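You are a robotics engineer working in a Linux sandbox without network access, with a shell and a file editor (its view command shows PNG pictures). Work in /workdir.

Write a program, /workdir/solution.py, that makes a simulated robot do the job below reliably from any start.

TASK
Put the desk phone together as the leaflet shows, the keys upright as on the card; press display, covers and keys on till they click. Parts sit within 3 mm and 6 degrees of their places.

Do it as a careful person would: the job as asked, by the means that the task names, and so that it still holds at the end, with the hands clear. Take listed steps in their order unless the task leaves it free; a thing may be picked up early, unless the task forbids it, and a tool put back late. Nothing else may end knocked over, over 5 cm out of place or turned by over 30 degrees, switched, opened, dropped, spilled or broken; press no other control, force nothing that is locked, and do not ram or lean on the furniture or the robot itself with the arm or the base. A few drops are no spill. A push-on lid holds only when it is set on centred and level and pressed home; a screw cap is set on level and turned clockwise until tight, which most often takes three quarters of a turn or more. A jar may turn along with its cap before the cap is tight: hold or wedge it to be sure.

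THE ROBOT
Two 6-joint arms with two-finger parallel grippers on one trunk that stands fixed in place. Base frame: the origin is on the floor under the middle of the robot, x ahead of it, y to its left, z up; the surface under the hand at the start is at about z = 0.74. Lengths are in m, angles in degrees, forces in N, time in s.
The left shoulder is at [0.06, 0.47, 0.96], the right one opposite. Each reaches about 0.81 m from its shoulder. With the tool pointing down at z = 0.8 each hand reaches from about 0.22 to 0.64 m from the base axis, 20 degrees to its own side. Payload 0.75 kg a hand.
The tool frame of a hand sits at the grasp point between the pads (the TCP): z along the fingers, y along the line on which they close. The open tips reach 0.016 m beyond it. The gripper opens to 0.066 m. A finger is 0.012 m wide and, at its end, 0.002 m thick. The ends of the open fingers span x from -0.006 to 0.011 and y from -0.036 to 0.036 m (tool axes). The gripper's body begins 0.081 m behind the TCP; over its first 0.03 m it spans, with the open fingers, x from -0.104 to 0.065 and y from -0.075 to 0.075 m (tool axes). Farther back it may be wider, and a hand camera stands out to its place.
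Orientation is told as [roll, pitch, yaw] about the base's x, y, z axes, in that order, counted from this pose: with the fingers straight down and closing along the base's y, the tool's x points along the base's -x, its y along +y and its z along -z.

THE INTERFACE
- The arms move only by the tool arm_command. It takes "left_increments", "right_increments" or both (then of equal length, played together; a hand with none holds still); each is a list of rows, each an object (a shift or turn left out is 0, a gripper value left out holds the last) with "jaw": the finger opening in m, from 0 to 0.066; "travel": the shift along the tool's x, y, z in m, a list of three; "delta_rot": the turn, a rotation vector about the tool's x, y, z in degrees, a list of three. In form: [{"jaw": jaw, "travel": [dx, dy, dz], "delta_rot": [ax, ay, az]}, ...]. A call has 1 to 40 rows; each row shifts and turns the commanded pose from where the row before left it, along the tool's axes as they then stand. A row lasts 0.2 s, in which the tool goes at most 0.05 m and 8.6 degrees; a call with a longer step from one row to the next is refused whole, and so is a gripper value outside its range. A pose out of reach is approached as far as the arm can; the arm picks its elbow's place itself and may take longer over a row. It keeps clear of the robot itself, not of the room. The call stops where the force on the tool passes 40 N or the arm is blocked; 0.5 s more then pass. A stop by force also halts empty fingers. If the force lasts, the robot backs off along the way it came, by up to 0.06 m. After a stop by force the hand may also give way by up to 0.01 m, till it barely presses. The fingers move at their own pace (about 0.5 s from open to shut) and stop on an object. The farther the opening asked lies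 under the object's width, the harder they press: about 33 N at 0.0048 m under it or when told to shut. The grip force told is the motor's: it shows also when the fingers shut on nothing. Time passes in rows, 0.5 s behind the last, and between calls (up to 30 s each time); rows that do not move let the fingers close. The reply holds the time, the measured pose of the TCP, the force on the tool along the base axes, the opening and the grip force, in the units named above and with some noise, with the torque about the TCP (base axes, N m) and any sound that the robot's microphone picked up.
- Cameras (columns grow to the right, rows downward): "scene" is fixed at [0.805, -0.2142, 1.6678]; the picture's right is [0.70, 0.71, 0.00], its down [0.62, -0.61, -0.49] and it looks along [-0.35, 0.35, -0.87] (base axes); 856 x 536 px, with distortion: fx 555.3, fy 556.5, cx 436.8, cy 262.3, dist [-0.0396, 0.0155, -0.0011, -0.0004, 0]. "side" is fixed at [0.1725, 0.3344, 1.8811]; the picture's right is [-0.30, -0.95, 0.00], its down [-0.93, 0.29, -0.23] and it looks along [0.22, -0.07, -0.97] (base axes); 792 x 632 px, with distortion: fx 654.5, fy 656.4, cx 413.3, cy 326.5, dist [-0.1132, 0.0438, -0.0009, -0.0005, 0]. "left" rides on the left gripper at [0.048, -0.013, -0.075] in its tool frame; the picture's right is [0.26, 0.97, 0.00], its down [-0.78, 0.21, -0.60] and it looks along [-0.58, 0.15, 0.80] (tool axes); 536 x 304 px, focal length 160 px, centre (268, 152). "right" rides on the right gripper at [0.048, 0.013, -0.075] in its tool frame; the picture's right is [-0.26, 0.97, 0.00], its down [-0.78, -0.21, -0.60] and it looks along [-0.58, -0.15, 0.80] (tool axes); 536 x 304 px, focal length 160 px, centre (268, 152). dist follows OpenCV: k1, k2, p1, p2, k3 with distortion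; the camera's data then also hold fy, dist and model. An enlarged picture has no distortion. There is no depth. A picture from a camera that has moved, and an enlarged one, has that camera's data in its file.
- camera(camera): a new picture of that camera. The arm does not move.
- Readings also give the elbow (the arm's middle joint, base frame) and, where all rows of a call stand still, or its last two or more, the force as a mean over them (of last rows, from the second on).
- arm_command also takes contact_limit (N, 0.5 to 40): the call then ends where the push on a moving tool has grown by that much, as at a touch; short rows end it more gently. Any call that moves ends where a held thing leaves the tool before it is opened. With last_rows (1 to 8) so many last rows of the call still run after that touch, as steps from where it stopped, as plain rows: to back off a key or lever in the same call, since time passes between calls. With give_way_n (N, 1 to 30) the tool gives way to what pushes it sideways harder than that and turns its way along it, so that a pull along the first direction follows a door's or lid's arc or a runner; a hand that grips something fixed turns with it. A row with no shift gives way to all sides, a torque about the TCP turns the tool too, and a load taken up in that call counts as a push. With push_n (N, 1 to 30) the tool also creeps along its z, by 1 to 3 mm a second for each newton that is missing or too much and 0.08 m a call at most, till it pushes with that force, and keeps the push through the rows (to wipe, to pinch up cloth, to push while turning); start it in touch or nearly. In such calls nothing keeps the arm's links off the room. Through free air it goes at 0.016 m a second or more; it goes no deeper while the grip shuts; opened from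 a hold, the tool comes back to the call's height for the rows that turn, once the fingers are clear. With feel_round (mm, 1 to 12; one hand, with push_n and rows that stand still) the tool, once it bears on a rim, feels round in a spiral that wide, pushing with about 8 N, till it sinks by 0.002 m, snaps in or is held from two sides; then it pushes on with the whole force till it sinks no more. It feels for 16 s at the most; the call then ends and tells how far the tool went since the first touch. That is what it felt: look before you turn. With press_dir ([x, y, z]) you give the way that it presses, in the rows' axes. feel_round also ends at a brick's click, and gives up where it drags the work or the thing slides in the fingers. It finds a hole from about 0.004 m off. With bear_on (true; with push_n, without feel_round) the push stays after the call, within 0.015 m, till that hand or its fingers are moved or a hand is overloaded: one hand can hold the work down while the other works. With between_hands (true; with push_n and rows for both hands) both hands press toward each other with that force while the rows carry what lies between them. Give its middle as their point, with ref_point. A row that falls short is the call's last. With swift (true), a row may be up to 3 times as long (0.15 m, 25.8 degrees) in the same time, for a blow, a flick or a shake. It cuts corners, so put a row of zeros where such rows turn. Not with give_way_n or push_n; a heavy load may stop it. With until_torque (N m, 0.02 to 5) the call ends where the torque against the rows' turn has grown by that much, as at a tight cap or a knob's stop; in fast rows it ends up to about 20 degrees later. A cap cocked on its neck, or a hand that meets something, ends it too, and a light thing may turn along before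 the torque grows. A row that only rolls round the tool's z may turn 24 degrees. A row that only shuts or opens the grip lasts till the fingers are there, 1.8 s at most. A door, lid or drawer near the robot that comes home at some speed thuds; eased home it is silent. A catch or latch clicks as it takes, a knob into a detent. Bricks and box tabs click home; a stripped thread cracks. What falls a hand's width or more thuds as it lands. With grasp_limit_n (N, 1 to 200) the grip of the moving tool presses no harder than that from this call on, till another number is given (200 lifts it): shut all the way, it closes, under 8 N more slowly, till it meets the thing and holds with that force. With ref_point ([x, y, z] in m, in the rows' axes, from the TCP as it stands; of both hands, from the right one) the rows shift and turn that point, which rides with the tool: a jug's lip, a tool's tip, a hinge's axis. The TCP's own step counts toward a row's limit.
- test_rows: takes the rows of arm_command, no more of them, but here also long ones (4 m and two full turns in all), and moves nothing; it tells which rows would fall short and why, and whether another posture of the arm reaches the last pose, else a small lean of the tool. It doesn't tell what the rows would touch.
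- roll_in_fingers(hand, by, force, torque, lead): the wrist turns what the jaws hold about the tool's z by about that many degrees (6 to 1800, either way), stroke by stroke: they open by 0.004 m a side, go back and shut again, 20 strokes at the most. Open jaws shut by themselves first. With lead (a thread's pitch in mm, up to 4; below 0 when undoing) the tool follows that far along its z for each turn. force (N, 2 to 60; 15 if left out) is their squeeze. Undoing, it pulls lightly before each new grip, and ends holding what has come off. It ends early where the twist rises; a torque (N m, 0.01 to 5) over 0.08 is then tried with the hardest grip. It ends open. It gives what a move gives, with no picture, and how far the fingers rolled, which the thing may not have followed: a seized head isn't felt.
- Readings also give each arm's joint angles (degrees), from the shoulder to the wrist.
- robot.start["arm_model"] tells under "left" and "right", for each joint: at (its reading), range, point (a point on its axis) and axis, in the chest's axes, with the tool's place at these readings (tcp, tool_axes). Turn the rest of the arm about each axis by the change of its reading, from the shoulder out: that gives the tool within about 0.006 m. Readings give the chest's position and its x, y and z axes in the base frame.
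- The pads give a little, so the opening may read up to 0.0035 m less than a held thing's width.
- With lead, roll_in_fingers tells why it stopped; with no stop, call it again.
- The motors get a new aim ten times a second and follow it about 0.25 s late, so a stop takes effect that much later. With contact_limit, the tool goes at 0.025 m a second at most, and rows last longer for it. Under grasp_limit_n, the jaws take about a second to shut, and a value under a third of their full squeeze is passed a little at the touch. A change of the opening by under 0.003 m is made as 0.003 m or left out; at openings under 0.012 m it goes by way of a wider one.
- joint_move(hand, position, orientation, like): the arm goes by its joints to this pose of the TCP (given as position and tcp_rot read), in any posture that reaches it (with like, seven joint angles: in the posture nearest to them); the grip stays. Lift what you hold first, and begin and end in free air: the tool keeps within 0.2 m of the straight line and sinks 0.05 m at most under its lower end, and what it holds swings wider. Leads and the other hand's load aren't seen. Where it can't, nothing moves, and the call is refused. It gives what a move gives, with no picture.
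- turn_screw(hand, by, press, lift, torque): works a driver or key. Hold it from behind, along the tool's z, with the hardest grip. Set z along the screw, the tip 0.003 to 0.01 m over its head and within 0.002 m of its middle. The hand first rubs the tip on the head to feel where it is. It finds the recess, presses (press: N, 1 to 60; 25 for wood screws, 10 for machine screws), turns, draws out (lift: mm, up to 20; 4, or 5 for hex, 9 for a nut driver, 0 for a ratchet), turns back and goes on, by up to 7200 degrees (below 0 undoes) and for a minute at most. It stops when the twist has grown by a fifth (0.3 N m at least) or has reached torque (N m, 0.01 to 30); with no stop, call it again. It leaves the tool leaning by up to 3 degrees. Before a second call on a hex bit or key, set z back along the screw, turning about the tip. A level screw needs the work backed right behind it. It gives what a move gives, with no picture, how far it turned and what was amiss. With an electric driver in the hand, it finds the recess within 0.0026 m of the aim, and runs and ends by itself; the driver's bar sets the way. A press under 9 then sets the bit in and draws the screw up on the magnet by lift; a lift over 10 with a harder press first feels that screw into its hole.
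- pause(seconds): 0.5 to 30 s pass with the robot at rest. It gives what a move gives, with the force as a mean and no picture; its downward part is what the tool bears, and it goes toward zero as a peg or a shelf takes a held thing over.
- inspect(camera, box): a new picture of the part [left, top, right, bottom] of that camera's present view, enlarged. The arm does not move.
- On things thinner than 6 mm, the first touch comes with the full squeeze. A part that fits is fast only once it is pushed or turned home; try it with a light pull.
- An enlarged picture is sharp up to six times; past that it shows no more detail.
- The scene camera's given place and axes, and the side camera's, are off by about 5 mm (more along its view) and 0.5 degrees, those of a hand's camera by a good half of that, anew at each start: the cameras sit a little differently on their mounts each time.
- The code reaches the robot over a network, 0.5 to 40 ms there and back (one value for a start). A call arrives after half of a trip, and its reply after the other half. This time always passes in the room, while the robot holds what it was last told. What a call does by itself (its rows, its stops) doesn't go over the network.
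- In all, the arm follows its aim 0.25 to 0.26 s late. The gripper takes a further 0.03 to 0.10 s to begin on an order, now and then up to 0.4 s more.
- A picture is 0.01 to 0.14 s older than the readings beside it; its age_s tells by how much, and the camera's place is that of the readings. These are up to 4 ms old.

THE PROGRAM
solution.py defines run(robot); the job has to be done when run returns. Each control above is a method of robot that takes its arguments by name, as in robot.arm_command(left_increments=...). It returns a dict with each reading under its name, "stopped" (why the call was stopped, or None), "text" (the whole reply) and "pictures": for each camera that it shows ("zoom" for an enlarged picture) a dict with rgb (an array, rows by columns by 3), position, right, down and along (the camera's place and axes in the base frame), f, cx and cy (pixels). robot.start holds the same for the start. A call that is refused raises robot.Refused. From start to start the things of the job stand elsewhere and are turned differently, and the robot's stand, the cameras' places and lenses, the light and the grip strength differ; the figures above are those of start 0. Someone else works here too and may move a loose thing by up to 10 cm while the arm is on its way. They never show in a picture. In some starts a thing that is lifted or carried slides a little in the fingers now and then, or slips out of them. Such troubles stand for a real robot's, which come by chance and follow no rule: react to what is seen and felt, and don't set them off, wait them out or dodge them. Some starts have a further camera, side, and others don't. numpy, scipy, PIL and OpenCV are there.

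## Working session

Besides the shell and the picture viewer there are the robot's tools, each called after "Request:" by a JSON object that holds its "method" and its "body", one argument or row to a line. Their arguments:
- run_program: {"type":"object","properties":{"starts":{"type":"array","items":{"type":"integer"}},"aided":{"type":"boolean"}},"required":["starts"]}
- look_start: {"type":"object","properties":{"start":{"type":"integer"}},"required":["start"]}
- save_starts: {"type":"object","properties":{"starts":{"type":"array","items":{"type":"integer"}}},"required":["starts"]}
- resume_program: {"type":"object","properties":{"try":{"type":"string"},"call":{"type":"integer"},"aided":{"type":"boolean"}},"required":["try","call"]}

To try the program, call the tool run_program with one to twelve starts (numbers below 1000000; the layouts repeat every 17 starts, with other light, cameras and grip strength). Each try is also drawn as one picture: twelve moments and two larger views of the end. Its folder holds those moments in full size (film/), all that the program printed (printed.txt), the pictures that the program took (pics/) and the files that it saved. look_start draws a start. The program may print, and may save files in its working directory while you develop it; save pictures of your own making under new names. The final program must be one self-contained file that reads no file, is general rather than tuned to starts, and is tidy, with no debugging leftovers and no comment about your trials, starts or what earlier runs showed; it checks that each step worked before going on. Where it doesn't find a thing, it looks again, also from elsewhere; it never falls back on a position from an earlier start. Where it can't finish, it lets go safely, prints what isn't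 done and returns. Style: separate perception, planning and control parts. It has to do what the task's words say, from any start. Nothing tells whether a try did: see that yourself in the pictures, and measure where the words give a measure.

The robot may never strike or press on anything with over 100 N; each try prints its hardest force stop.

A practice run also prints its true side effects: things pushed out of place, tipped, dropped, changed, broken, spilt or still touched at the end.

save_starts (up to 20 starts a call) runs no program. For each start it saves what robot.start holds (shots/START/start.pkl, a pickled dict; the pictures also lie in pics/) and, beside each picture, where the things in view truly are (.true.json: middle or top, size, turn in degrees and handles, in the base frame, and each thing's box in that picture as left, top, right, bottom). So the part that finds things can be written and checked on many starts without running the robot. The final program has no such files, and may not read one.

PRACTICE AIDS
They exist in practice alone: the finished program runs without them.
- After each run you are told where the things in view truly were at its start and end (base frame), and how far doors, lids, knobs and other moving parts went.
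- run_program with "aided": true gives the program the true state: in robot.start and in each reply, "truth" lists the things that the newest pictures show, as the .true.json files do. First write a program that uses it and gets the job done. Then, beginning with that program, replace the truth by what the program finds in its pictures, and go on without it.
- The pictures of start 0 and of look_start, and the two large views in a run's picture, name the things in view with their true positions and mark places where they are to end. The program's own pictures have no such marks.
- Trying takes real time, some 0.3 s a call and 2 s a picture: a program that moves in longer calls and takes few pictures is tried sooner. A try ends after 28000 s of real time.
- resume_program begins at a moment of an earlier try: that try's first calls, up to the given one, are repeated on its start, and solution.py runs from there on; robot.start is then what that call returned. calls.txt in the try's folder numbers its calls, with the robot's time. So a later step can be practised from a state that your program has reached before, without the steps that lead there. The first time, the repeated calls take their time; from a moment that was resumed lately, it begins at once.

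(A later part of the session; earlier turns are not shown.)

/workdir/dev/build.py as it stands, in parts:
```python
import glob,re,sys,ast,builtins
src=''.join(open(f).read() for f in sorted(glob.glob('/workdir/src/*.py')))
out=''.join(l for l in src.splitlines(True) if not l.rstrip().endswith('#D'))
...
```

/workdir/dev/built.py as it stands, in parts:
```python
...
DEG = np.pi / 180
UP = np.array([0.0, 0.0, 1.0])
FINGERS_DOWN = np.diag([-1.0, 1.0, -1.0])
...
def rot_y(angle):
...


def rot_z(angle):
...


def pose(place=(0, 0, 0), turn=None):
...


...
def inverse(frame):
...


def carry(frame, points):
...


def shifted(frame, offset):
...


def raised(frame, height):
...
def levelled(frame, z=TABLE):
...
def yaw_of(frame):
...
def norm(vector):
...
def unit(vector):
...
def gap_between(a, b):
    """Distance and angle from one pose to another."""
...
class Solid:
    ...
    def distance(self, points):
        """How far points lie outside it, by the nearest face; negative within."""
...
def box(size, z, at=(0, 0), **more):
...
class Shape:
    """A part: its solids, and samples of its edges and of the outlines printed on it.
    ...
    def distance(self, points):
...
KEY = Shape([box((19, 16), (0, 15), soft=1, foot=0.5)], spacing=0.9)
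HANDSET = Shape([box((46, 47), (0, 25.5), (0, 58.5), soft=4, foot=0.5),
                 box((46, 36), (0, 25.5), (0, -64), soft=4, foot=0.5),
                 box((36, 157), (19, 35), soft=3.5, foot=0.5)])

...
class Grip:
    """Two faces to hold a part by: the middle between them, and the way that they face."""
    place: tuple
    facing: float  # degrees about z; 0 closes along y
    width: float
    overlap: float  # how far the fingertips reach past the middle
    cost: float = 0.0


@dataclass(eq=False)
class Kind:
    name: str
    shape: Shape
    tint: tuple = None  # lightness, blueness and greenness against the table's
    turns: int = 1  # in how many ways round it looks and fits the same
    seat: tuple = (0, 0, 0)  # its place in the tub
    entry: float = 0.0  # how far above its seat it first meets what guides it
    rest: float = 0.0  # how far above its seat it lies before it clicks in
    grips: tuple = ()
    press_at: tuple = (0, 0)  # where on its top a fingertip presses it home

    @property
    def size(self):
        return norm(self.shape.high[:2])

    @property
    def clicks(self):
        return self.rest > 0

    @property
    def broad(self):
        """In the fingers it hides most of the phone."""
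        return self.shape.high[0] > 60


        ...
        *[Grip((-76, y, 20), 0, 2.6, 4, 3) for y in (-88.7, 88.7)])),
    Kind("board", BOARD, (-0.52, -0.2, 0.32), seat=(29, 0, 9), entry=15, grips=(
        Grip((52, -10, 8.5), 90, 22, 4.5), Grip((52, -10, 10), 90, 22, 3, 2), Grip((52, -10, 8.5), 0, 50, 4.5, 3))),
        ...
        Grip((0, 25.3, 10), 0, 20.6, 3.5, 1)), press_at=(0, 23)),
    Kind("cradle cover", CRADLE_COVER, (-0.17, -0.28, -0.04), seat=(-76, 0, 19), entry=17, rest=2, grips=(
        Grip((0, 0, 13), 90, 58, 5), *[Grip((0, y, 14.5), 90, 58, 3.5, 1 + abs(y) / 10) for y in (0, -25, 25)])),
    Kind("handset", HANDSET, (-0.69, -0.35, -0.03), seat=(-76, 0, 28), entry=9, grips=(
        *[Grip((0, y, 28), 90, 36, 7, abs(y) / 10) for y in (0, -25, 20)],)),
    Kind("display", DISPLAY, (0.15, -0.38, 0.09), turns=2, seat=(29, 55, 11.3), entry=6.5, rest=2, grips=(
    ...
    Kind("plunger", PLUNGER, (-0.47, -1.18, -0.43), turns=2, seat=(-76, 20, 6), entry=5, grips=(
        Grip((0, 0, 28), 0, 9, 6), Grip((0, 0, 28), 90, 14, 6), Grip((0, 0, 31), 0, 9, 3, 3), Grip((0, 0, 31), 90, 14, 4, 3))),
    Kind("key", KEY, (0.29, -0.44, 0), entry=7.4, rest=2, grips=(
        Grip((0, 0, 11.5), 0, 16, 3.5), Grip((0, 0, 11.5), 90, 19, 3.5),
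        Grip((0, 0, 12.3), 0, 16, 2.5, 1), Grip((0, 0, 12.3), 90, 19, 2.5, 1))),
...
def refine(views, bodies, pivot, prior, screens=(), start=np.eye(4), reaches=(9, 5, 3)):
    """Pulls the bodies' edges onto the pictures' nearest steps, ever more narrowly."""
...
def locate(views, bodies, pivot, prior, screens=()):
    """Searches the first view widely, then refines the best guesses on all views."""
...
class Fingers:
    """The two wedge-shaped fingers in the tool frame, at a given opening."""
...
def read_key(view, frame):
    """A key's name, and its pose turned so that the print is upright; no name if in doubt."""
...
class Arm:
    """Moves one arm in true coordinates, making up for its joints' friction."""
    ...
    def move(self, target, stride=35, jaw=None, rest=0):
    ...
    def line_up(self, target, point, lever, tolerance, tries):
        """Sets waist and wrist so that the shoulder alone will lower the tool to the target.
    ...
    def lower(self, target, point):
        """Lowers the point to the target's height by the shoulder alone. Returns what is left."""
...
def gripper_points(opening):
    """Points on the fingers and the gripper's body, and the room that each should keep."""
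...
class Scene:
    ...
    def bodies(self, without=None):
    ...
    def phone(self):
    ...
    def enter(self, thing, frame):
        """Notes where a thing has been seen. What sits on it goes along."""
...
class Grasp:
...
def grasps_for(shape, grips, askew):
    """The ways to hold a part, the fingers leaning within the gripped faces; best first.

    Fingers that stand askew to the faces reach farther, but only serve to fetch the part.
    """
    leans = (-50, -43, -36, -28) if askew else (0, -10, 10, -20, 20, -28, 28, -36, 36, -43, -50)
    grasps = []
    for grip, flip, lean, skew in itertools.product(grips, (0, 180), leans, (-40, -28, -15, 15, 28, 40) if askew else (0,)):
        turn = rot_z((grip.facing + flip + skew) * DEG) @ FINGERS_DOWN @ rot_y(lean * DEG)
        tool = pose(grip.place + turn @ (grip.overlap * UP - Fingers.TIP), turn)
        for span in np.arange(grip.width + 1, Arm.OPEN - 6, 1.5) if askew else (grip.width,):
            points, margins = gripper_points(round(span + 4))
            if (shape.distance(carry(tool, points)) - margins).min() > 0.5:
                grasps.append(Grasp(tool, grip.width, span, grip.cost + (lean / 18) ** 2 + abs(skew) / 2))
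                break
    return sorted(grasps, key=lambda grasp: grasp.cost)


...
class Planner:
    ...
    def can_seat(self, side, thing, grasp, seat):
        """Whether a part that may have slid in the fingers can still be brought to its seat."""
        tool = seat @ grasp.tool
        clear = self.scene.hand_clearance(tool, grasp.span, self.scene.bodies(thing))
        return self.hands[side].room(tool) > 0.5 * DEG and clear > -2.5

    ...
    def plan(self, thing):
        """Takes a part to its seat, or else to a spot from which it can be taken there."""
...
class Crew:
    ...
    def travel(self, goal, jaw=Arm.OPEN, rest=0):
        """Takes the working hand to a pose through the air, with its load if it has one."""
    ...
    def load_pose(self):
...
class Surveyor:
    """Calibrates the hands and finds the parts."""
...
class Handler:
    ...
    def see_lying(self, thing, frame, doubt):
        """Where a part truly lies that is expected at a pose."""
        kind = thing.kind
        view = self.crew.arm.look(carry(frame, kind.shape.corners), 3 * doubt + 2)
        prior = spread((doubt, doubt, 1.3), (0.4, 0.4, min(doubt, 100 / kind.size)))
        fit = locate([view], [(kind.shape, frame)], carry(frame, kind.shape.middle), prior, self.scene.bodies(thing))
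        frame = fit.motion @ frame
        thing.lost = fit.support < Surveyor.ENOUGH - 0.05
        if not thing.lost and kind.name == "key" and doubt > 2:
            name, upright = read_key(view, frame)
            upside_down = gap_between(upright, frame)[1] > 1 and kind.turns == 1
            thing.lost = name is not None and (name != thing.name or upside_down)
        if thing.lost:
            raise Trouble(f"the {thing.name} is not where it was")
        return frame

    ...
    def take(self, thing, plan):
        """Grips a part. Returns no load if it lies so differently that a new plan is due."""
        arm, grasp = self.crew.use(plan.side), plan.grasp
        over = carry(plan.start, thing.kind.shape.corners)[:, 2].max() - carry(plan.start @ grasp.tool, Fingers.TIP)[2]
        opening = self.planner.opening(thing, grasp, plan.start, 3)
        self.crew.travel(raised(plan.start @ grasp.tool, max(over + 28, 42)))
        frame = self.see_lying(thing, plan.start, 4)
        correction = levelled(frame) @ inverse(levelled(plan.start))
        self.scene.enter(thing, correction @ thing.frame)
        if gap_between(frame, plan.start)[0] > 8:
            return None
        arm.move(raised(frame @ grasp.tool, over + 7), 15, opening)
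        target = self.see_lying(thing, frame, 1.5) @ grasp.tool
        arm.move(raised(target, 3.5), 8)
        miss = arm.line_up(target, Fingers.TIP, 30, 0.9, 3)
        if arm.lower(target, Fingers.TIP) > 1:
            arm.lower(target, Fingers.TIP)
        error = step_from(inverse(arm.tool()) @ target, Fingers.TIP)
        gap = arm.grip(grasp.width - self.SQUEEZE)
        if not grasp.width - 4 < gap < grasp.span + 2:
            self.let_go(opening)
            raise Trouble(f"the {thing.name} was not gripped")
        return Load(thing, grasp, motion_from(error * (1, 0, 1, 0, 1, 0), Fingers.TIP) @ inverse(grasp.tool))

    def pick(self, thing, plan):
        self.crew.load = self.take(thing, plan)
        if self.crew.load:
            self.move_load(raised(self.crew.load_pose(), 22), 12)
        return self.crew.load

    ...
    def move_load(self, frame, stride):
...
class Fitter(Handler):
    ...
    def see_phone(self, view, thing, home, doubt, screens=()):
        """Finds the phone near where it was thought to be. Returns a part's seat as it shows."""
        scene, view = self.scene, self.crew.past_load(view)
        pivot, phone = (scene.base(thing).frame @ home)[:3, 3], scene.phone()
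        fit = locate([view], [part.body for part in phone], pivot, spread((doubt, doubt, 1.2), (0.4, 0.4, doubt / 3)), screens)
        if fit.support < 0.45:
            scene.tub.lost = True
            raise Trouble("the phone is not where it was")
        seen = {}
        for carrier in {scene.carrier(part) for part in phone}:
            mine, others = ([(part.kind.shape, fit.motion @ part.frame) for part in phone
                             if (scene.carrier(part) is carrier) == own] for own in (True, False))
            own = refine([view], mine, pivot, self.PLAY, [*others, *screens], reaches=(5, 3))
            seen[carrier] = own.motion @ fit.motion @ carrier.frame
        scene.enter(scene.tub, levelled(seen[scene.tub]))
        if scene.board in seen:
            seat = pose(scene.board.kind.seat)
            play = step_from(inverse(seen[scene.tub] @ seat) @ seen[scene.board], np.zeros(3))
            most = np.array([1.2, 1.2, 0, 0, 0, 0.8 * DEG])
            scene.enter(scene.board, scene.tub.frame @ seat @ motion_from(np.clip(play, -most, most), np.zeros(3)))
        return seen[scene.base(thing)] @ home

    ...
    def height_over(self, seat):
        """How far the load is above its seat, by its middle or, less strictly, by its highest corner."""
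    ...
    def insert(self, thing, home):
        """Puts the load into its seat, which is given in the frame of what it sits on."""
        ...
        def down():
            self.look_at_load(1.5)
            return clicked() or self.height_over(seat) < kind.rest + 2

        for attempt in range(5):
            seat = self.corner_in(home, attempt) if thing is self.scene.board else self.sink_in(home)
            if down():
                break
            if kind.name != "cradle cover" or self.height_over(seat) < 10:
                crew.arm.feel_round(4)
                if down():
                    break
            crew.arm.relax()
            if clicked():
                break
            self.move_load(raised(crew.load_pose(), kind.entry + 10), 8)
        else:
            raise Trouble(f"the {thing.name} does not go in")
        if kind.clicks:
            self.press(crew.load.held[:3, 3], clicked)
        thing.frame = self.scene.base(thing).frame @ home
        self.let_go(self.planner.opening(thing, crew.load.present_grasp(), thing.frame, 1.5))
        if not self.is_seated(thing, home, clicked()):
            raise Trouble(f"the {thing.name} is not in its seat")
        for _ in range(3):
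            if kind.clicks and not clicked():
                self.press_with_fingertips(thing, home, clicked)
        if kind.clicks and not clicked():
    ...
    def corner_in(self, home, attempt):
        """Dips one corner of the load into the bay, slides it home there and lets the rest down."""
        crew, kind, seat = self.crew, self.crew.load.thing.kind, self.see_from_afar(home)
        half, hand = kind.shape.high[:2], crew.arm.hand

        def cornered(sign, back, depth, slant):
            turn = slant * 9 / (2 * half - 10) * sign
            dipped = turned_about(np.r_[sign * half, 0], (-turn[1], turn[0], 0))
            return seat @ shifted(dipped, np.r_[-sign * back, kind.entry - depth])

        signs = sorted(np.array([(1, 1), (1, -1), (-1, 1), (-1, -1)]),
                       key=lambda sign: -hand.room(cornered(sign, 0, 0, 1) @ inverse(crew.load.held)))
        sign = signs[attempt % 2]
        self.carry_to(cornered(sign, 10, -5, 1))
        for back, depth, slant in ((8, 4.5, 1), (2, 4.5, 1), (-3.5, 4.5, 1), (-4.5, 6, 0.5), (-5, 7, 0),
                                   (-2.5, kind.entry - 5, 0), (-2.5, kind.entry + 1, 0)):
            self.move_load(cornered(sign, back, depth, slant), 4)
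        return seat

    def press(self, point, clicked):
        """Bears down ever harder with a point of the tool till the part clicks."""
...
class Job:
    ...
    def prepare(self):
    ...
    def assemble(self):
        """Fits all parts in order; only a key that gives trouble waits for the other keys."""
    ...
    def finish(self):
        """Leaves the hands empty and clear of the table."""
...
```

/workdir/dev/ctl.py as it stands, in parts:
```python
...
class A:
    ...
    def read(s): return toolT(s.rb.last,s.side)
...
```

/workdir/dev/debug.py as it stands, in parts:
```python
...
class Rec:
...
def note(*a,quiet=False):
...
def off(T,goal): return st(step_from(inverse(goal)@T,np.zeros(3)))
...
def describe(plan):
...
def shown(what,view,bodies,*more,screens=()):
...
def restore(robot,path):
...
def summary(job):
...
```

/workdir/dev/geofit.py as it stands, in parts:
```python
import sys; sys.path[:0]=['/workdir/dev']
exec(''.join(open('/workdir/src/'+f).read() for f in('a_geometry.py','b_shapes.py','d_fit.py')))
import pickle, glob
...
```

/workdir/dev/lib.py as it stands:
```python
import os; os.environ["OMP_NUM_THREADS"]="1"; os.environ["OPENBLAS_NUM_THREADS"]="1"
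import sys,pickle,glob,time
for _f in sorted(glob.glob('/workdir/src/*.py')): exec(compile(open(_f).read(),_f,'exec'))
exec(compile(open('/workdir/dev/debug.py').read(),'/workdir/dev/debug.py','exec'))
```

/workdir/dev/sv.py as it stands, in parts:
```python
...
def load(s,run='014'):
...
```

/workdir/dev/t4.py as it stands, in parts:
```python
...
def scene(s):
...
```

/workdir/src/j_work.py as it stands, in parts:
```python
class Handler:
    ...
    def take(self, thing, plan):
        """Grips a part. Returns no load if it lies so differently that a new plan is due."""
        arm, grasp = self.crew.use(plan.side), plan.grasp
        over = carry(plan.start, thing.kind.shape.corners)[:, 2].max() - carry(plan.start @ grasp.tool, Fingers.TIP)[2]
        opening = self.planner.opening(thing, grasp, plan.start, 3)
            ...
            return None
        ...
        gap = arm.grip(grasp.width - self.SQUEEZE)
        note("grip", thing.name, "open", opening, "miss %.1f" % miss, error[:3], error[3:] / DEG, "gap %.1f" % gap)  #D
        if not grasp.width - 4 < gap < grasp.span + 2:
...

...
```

```bash
cd /workdir; cat > dev/ed.py <<'E'
def sub(f,a,b):
    f='/workdir/src/'+{'a':'a_geometry','b':'b_shapes','c':'c_parts','d':'d_fit','e':'e_hand','f':'f_detect','g':'g_control','h':'h_plan','i':'i_crew','j':'j_work','k':'k_run'}[f]+'.py'
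    s=open(f).read(); assert s.count(a)==1,(f,s.count(a),a); open(f,'w').write(s.replace(a,b))
E
cd dev; python3 - <<'E'
from ed import sub
sub('c','''HANDSET = Shape([box((46, 47), (0, 25.5), (0, 58.5), soft=4, foot=0.5),
                 box((46, 36), (0, 25.5), (0, -64), soft=4, foot=0.5),
                 box((36, 157), (19, 35), soft=3.5, foot=0.5)])''','''HANDSET = Shape([box((46, 47), (0, 22.6), (0, 58.5), soft=3.4),
                 box((46, 35), (0, 22.6), (0, -64.5), soft=3.4),
                 box((36, 158), (17.6, 32), soft=3.4, foot=0.5, weight=0.3)])''')
sub('c','''seat=(-76, 0, 28), entry=9, grips=(
        *[Grip((0, y, 28), 90, 36, 7, abs(y) / 10)''','''seat=(-76, 0, 29), entry=8, grips=(
        *[Grip((0, y, 27), 90, 36, 6.5, abs(y) / 10)''')
sub('c','''    cost: float = 0.0


@dataclass(eq=False)
class Kind''','''    cost: float = 0.0
    slack: float = 0.0  # how far off the middle the faces still give a hold


@dataclass(eq=False)
class Kind''')
sub('c','''Grip((0, 0, 28), 0, 9, 6), Grip((0, 0, 28), 90, 14, 6), Grip((0, 0, 31), 0, 9, 3, 3), Grip((0, 0, 31), 90, 14, 4, 3))),''',
'''Grip((0, 0, 28), 0, 9, 6, slack=7), Grip((0, 0, 28), 90, 14, 6, slack=4.5),
        Grip((0, 0, 31), 0, 9, 3, 3), Grip((0, 0, 31), 90, 14, 4, 3))),''')
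sub('c','''Grip((0, 0, 11.5), 0, 16, 3.5), Grip((0, 0, 11.5), 90, 19, 3.5),''','''Grip((0, 0, 11.5), 0, 16, 3.5, slack=8), Grip((0, 0, 11.5), 90, 19, 3.5, slack=6.5),''')
sub('c','''    grips: tuple = ()
    press_at''','''    feels: float = np.inf  # up to what height above its seat it may be rubbed round to find it
    grips: tuple = ()
    press_at''')
sub('c','seat=(29, 0, 9), entry=15, grips','seat=(29, 0, 9), entry=15, feels=0, grips')
sub('c','entry=17, rest=2, grips','entry=17, rest=2, feels=10, grips')
sub('h','''    Fingers that stand askew to the faces reach farther, but only serve to fetch the part.
    """
    leans = (-50, -43, -36, -28) if askew else (0, -10, 10, -20, 20, -28, 28, -36, 36, -43, -50)
    grasps = []
    for grip, flip, lean, skew in itertools.product(grips, (0, 180), leans, (-40, -28, -15, 15, 28, 40) if askew else (0,)):
        turn = rot_z((grip.facing + flip + skew) * DEG) @ FINGERS_DOWN @ rot_y(lean * DEG)
        tool = pose(grip.place + turn @ (grip.overlap * UP - Fingers.TIP), turn)
        for span in np.arange(grip.width + 1, Arm.OPEN - 6, 1.5) if askew else (grip.width,):
            points, margins = gripper_points(round(span + 4))
            if (shape.distance(carry(tool, points)) - margins).min() > 0.5:
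                grasps.append(Grasp(tool, grip.width, span, grip.cost + (lean / 18) ** 2 + abs(skew) / 2))
                break
    return sorted(grasps, key=lambda grasp: grasp.cost)''','''    Fingers that stand askew to the faces, or short of their middle, reach farther, but only
    serve to fetch the part.
    """
    leans = (-55, -50, -43, -36, -28) if askew else (0, -10, 10, -20, 20, -28, 28, -36, 36, -43, -50)
    skews = (-40, -28, -15, 0, 15, 28, 40) if askew else (0,)
    grasps = []
    for grip, flip, lean, skew in itertools.product(grips, (0, 180), leans, skews):
        heading = rot_z((grip.facing + flip + skew) * DEG)
        turn = heading @ FINGERS_DOWN @ rot_y(lean * DEG)
        for short in {0, askew * grip.slack * max(1 - abs(skew) / 50, 0)}:
            tool = pose(grip.place - short * heading[:, 0] + turn @ (grip.overlap * UP - Fingers.TIP), turn)
            cost = grip.cost + (lean / 18) ** 2 + abs(skew) / 2 + 1.5 * short
            for span in np.arange(grip.width + 1, Arm.OPEN - 6, 1.5) if askew else (grip.width,):
                points, margins = gripper_points(round(span + 4))
                if (shape.distance(carry(tool, points)) - margins).min() > 0.5:
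                    grasps.append(Grasp(tool, grip.width, span, cost))
                    break
    return sorted(grasps, key=lambda grasp: grasp.cost)''')
sub('h','clear > -2.5','clear > -1.3')
sub('j','''        fit = locate([view], [(kind.shape, frame)], carry(frame, kind.shape.middle), prior, self.scene.bodies(thing))
        shown("lying " + thing.name, view, [(kind.shape, fit.motion @ frame)], round(fit.support, 2), off(fit.motion @ frame, frame))  #D
        frame = fit.motion @ frame
        thing.lost = fit.support < Surveyor.ENOUGH - 0.05
        if not thing.lost and kind.name == "key" and doubt > 2:
            name, upright = read_key(view, frame)
            upside_down = gap_between(upright, frame)[1] > 1 and kind.turns == 1
            thing.lost = name is not None and (name != thing.name or upside_down)
        if thing.lost:''','''        pivot, others = carry(frame, kind.shape.middle), self.scene.bodies(thing)
        fit = locate([view], [(kind.shape, frame)], pivot, prior, others)
        shown("lying " + thing.name, view, [(kind.shape, fit.motion @ frame)], round(fit.support, 2), off(fit.motion @ frame, frame))  #D
        frame = fit.motion @ frame
        thing.lost = fit.support < Surveyor.ENOUGH - 0.05
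        if not thing.lost and doubt > 2 and kind.name == "key":
            name, upright = read_key(view, frame)
            thing.lost = name not in (None, thing.name)
            frame = upright if name and kind.turns == 1 else frame
        elif not thing.lost and doubt > 2 and kind.turns == 1:
            reverse = frame @ pose(turn=rot_z(np.pi))
            rival = refine([view], [(kind.shape, reverse)], pivot, prior, others)
            note("    reverse", round(rival.support, 2))  #D
            frame = rival.motion @ reverse if rival.support > fit.support + 0.015 else frame
        if thing.lost:''')
sub('j','''        if gap_between(frame, plan.start)[0] > 8:
            return None
        arm.move(raised(frame @ grasp.tool, over + 7), 15, opening)
        target = self.see_lying(thing, frame, 1.5) @ grasp.tool
        arm.move(raised(target, 3.5), 8)
        miss = arm.line_up(target, Fingers.TIP, 30, 0.9, 3)
        if arm.lower(target, Fingers.TIP) > 1:
            arm.lower(target, Fingers.TIP)
        error''','''        distance, angle = gap_between(frame, plan.start)
        if distance > 8 or angle > 15 * DEG:
            return None
        arm.move(raised(frame @ grasp.tool, over + 7), 15, opening)
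        target = self.see_lying(thing, frame, 1.5) @ grasp.tool
        self.close_in(target)
        error''')
sub('j','''"open", opening, "miss %.1f" % miss, error''','''"open", opening, error''')
sub('j','''    def pick(self, thing, plan):''','''    def close_in(self, target):
        """Brings the open fingers down to a pose. If they sink past it, they come again."""
        arm, height = self.crew.arm, 3.5
        for last in (False, False, True):
            arm.move(raised(target, height), 8)
            arm.line_up(target, Fingers.TIP, 30, 0.9, 3)
            left = arm.lower(target, Fingers.TIP)
            if left > 1:
                left = arm.lower(target, Fingers.TIP)
            if left > -1.5 or last:
                return
            note("    again %.1f" % left)  #D
            height -= left
            arm.move(raised(target, height + 7), 8)

    def pick(self, thing, plan):''')
sub('j','''if kind.name != "cradle cover" or self.height_over(seat) < 10:''','''if self.height_over(seat) < kind.feels:''')
sub('j','''        if kind.clicks:
            self.press(crew.load.held[:3, 3], clicked)''','''        if kind.clicks and norm(carry(inverse(crew.load.held), Fingers.TIP)[:2] - kind.press_at) < 20:
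            self.press(Fingers.TIP, clicked)''')
sub('j','turn = slant * 9 / (2','turn = slant * 13 / (2')
sub('j','''        for back, depth, slant in ((8, 4.5, 1), (2, 4.5, 1), (-3.5, 4.5, 1), (-4.5, 6, 0.5), (-5, 7, 0),
                                   (-2.5, kind.entry - 5, 0), (-2.5, kind.entry + 1, 0)):
            self.move_load(cornered(sign, back, depth, slant), 4)
''','''        for back, depth, slant in ((8, 7, 1), (2, 7, 1), (-3, 7, 1), (-4, 7.5, 0.55), (-4.5, 8, 0),
                                   (-2.5, kind.entry - 4, 0), (-2, kind.entry + 1, 0)):
            self.move_load(cornered(sign, back, depth, slant), 4)
            note("    corner", sign, back, depth, slant, carry(inverse(seat) @ crew.load_pose(), np.r_[sign * half, 0]) - np.r_[sign * half, 0], off(crew.load_pose(), cornered(sign, back, depth, slant)))  #D
''')
sub('j','''        scene.enter(scene.tub, levelled(seen[scene.tub]))
''','''        scene.enter(scene.tub, levelled(seen[scene.tub]))
        for part in phone[1:]:  #D
            if not part.kind.clicks and part is not scene.board:  #D
                own = refine([view], [(part.kind.shape, seen[scene.tub] @ inverse(scene.tub.frame) @ part.frame)], pivot, self.PLAY, [(p.kind.shape, seen[scene.tub] @ inverse(scene.tub.frame) @ p.frame) for p in phone if p is not part] + list(screens), reaches=(5, 3))  #D
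                note("    loose", part.name, round(own.support, 2), int(own.samples))  #D
''')
E
cd ..; python3 dev/build.py; cat > dev/t7.py <<'E'
from lib import *
job=restore(None,'runs/019_start24/ck/trouble3.ck'); t=job.scene.things['key 5']; print(t.frame[:3,3],yaw_of(t.frame)/DEG,t.lost,np.interp(128,*job.scene.far_edge))
for back in (0,2,4,6,8):
    f=t.frame.copy(); d=unit(f[:2,3]-(60,470)); t.frame=shifted(f,np.r_[-back*d,0]); t0=time.time(); p=job.planner.plan(t); print(norm(t.frame[:2,3]-(60,470)),p.cost,p.side and describe(p),p.side and p.grasp.span,time.time()-t0); t.frame=f
E
python3 dev/t7.py
```

```text
undefined set()
unused defs ['tilt_of', 'wrap', 'on_level']
unused in edges_from {'eye'}
unused in hides {'eye'}
unused in sink_in {'miss'}
unused in press_with_fingertips {'left'}
lines 2219 longest 131
[725.1 128.9 740. ] 163.10492110174988 False 747.0
747.4401082108047 48.61230449898594 w16 lean -55 at [725. 129.] yaw -17 17.0 1.3383135795593262
745.4401082108047 46.56458892845545 w16 lean -55 at [723. 130.] yaw -17 17.0 1.39371919631958
743.4401082108049 45.11613465250483 w16 lean -55 at [722. 131.] yaw -17 17.0 1.1190435886383057
741.4401082108049 37.70651008701977 w16 lean -55 at [720. 132.] yaw -17 17.0 1.0213532447814941
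739.4401082108047 35.50498901136438 w16 lean -55 at [718. 133.] yaw -17 17.0 1.043029546737671
```

```bash
cd /workdir; grep -n "checkpoint trouble\|checkpoint key #" runs/019_start24/log.txt; cat > dev/res.sh <<'E'
#!/bin/bash
# usage: res.sh ckpath ["extra python"]
cat > /workdir/solution.py <<F
import sys; sys.path.insert(0,'/workdir/dev')
from lib import *
def run(robot):
    job=restore(robot,'/workdir/runs/$1.ck'); crew,scene,planner,fitter=job.crew,job.scene,job.planner,job.fitter
    try:
        ${2:-job.assemble()}
    except Trouble as t: print('Giving up',t)
    job.finish(); summary(job)
F
E
chmod +x dev/res.sh; dev/res.sh 019_start24/ck/trouble5 "job.install(scene.things['key 5'])"; ls runs/019_start24/ck
```

```text
157:252 == checkpoint trouble0 t=366
434:604 == checkpoint trouble1 t=835
439:612 == checkpoint trouble2 t=844
650:853 == checkpoint key # t=1151
652:853 == checkpoint trouble3 t=1151
654:853 == checkpoint trouble4 t=1151
656:853 == checkpoint trouble5 t=1151
board.ck
cradle_cover.ck
display.ck
handset.ck
key_0.ck
key_1.ck
key_2.ck
key_3.ck
key_4.ck
key_6.ck
key_7.ck
key_8.ck
key_9.ck
key_p.ck
key_s.ck
keypad_cover.ck
map.pk
plunger.ck
speaker.ck
survey.ck
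trouble0.ck
trouble1.ck
trouble2.ck
trouble3.ck
trouble4.ck
trouble5.ck
```

```bash
cd /workdir; cat > solution.py <<'E'
import sys; sys.path.insert(0,'/workdir/dev')
from lib import *
_run=run
def run(robot):
    if not os.getcwd().endswith('start34'): return _run(robot)
    robot=Rec(robot); job=Job(robot); job.prepare(); job.assemble()
    crew=job.crew; c=job.scene.tub.frame[:3,3]; arm=crew.use('left')
    a=down(c[0],c[1]+135,765); crew.travel(a,jaw=0); arm.move(shifted(a,(0,-105,0)),8); arm.move(shifted(a,(0,-85,60)),8)
    job.finish(); summary(job)
E
```

```text
(no output)
```

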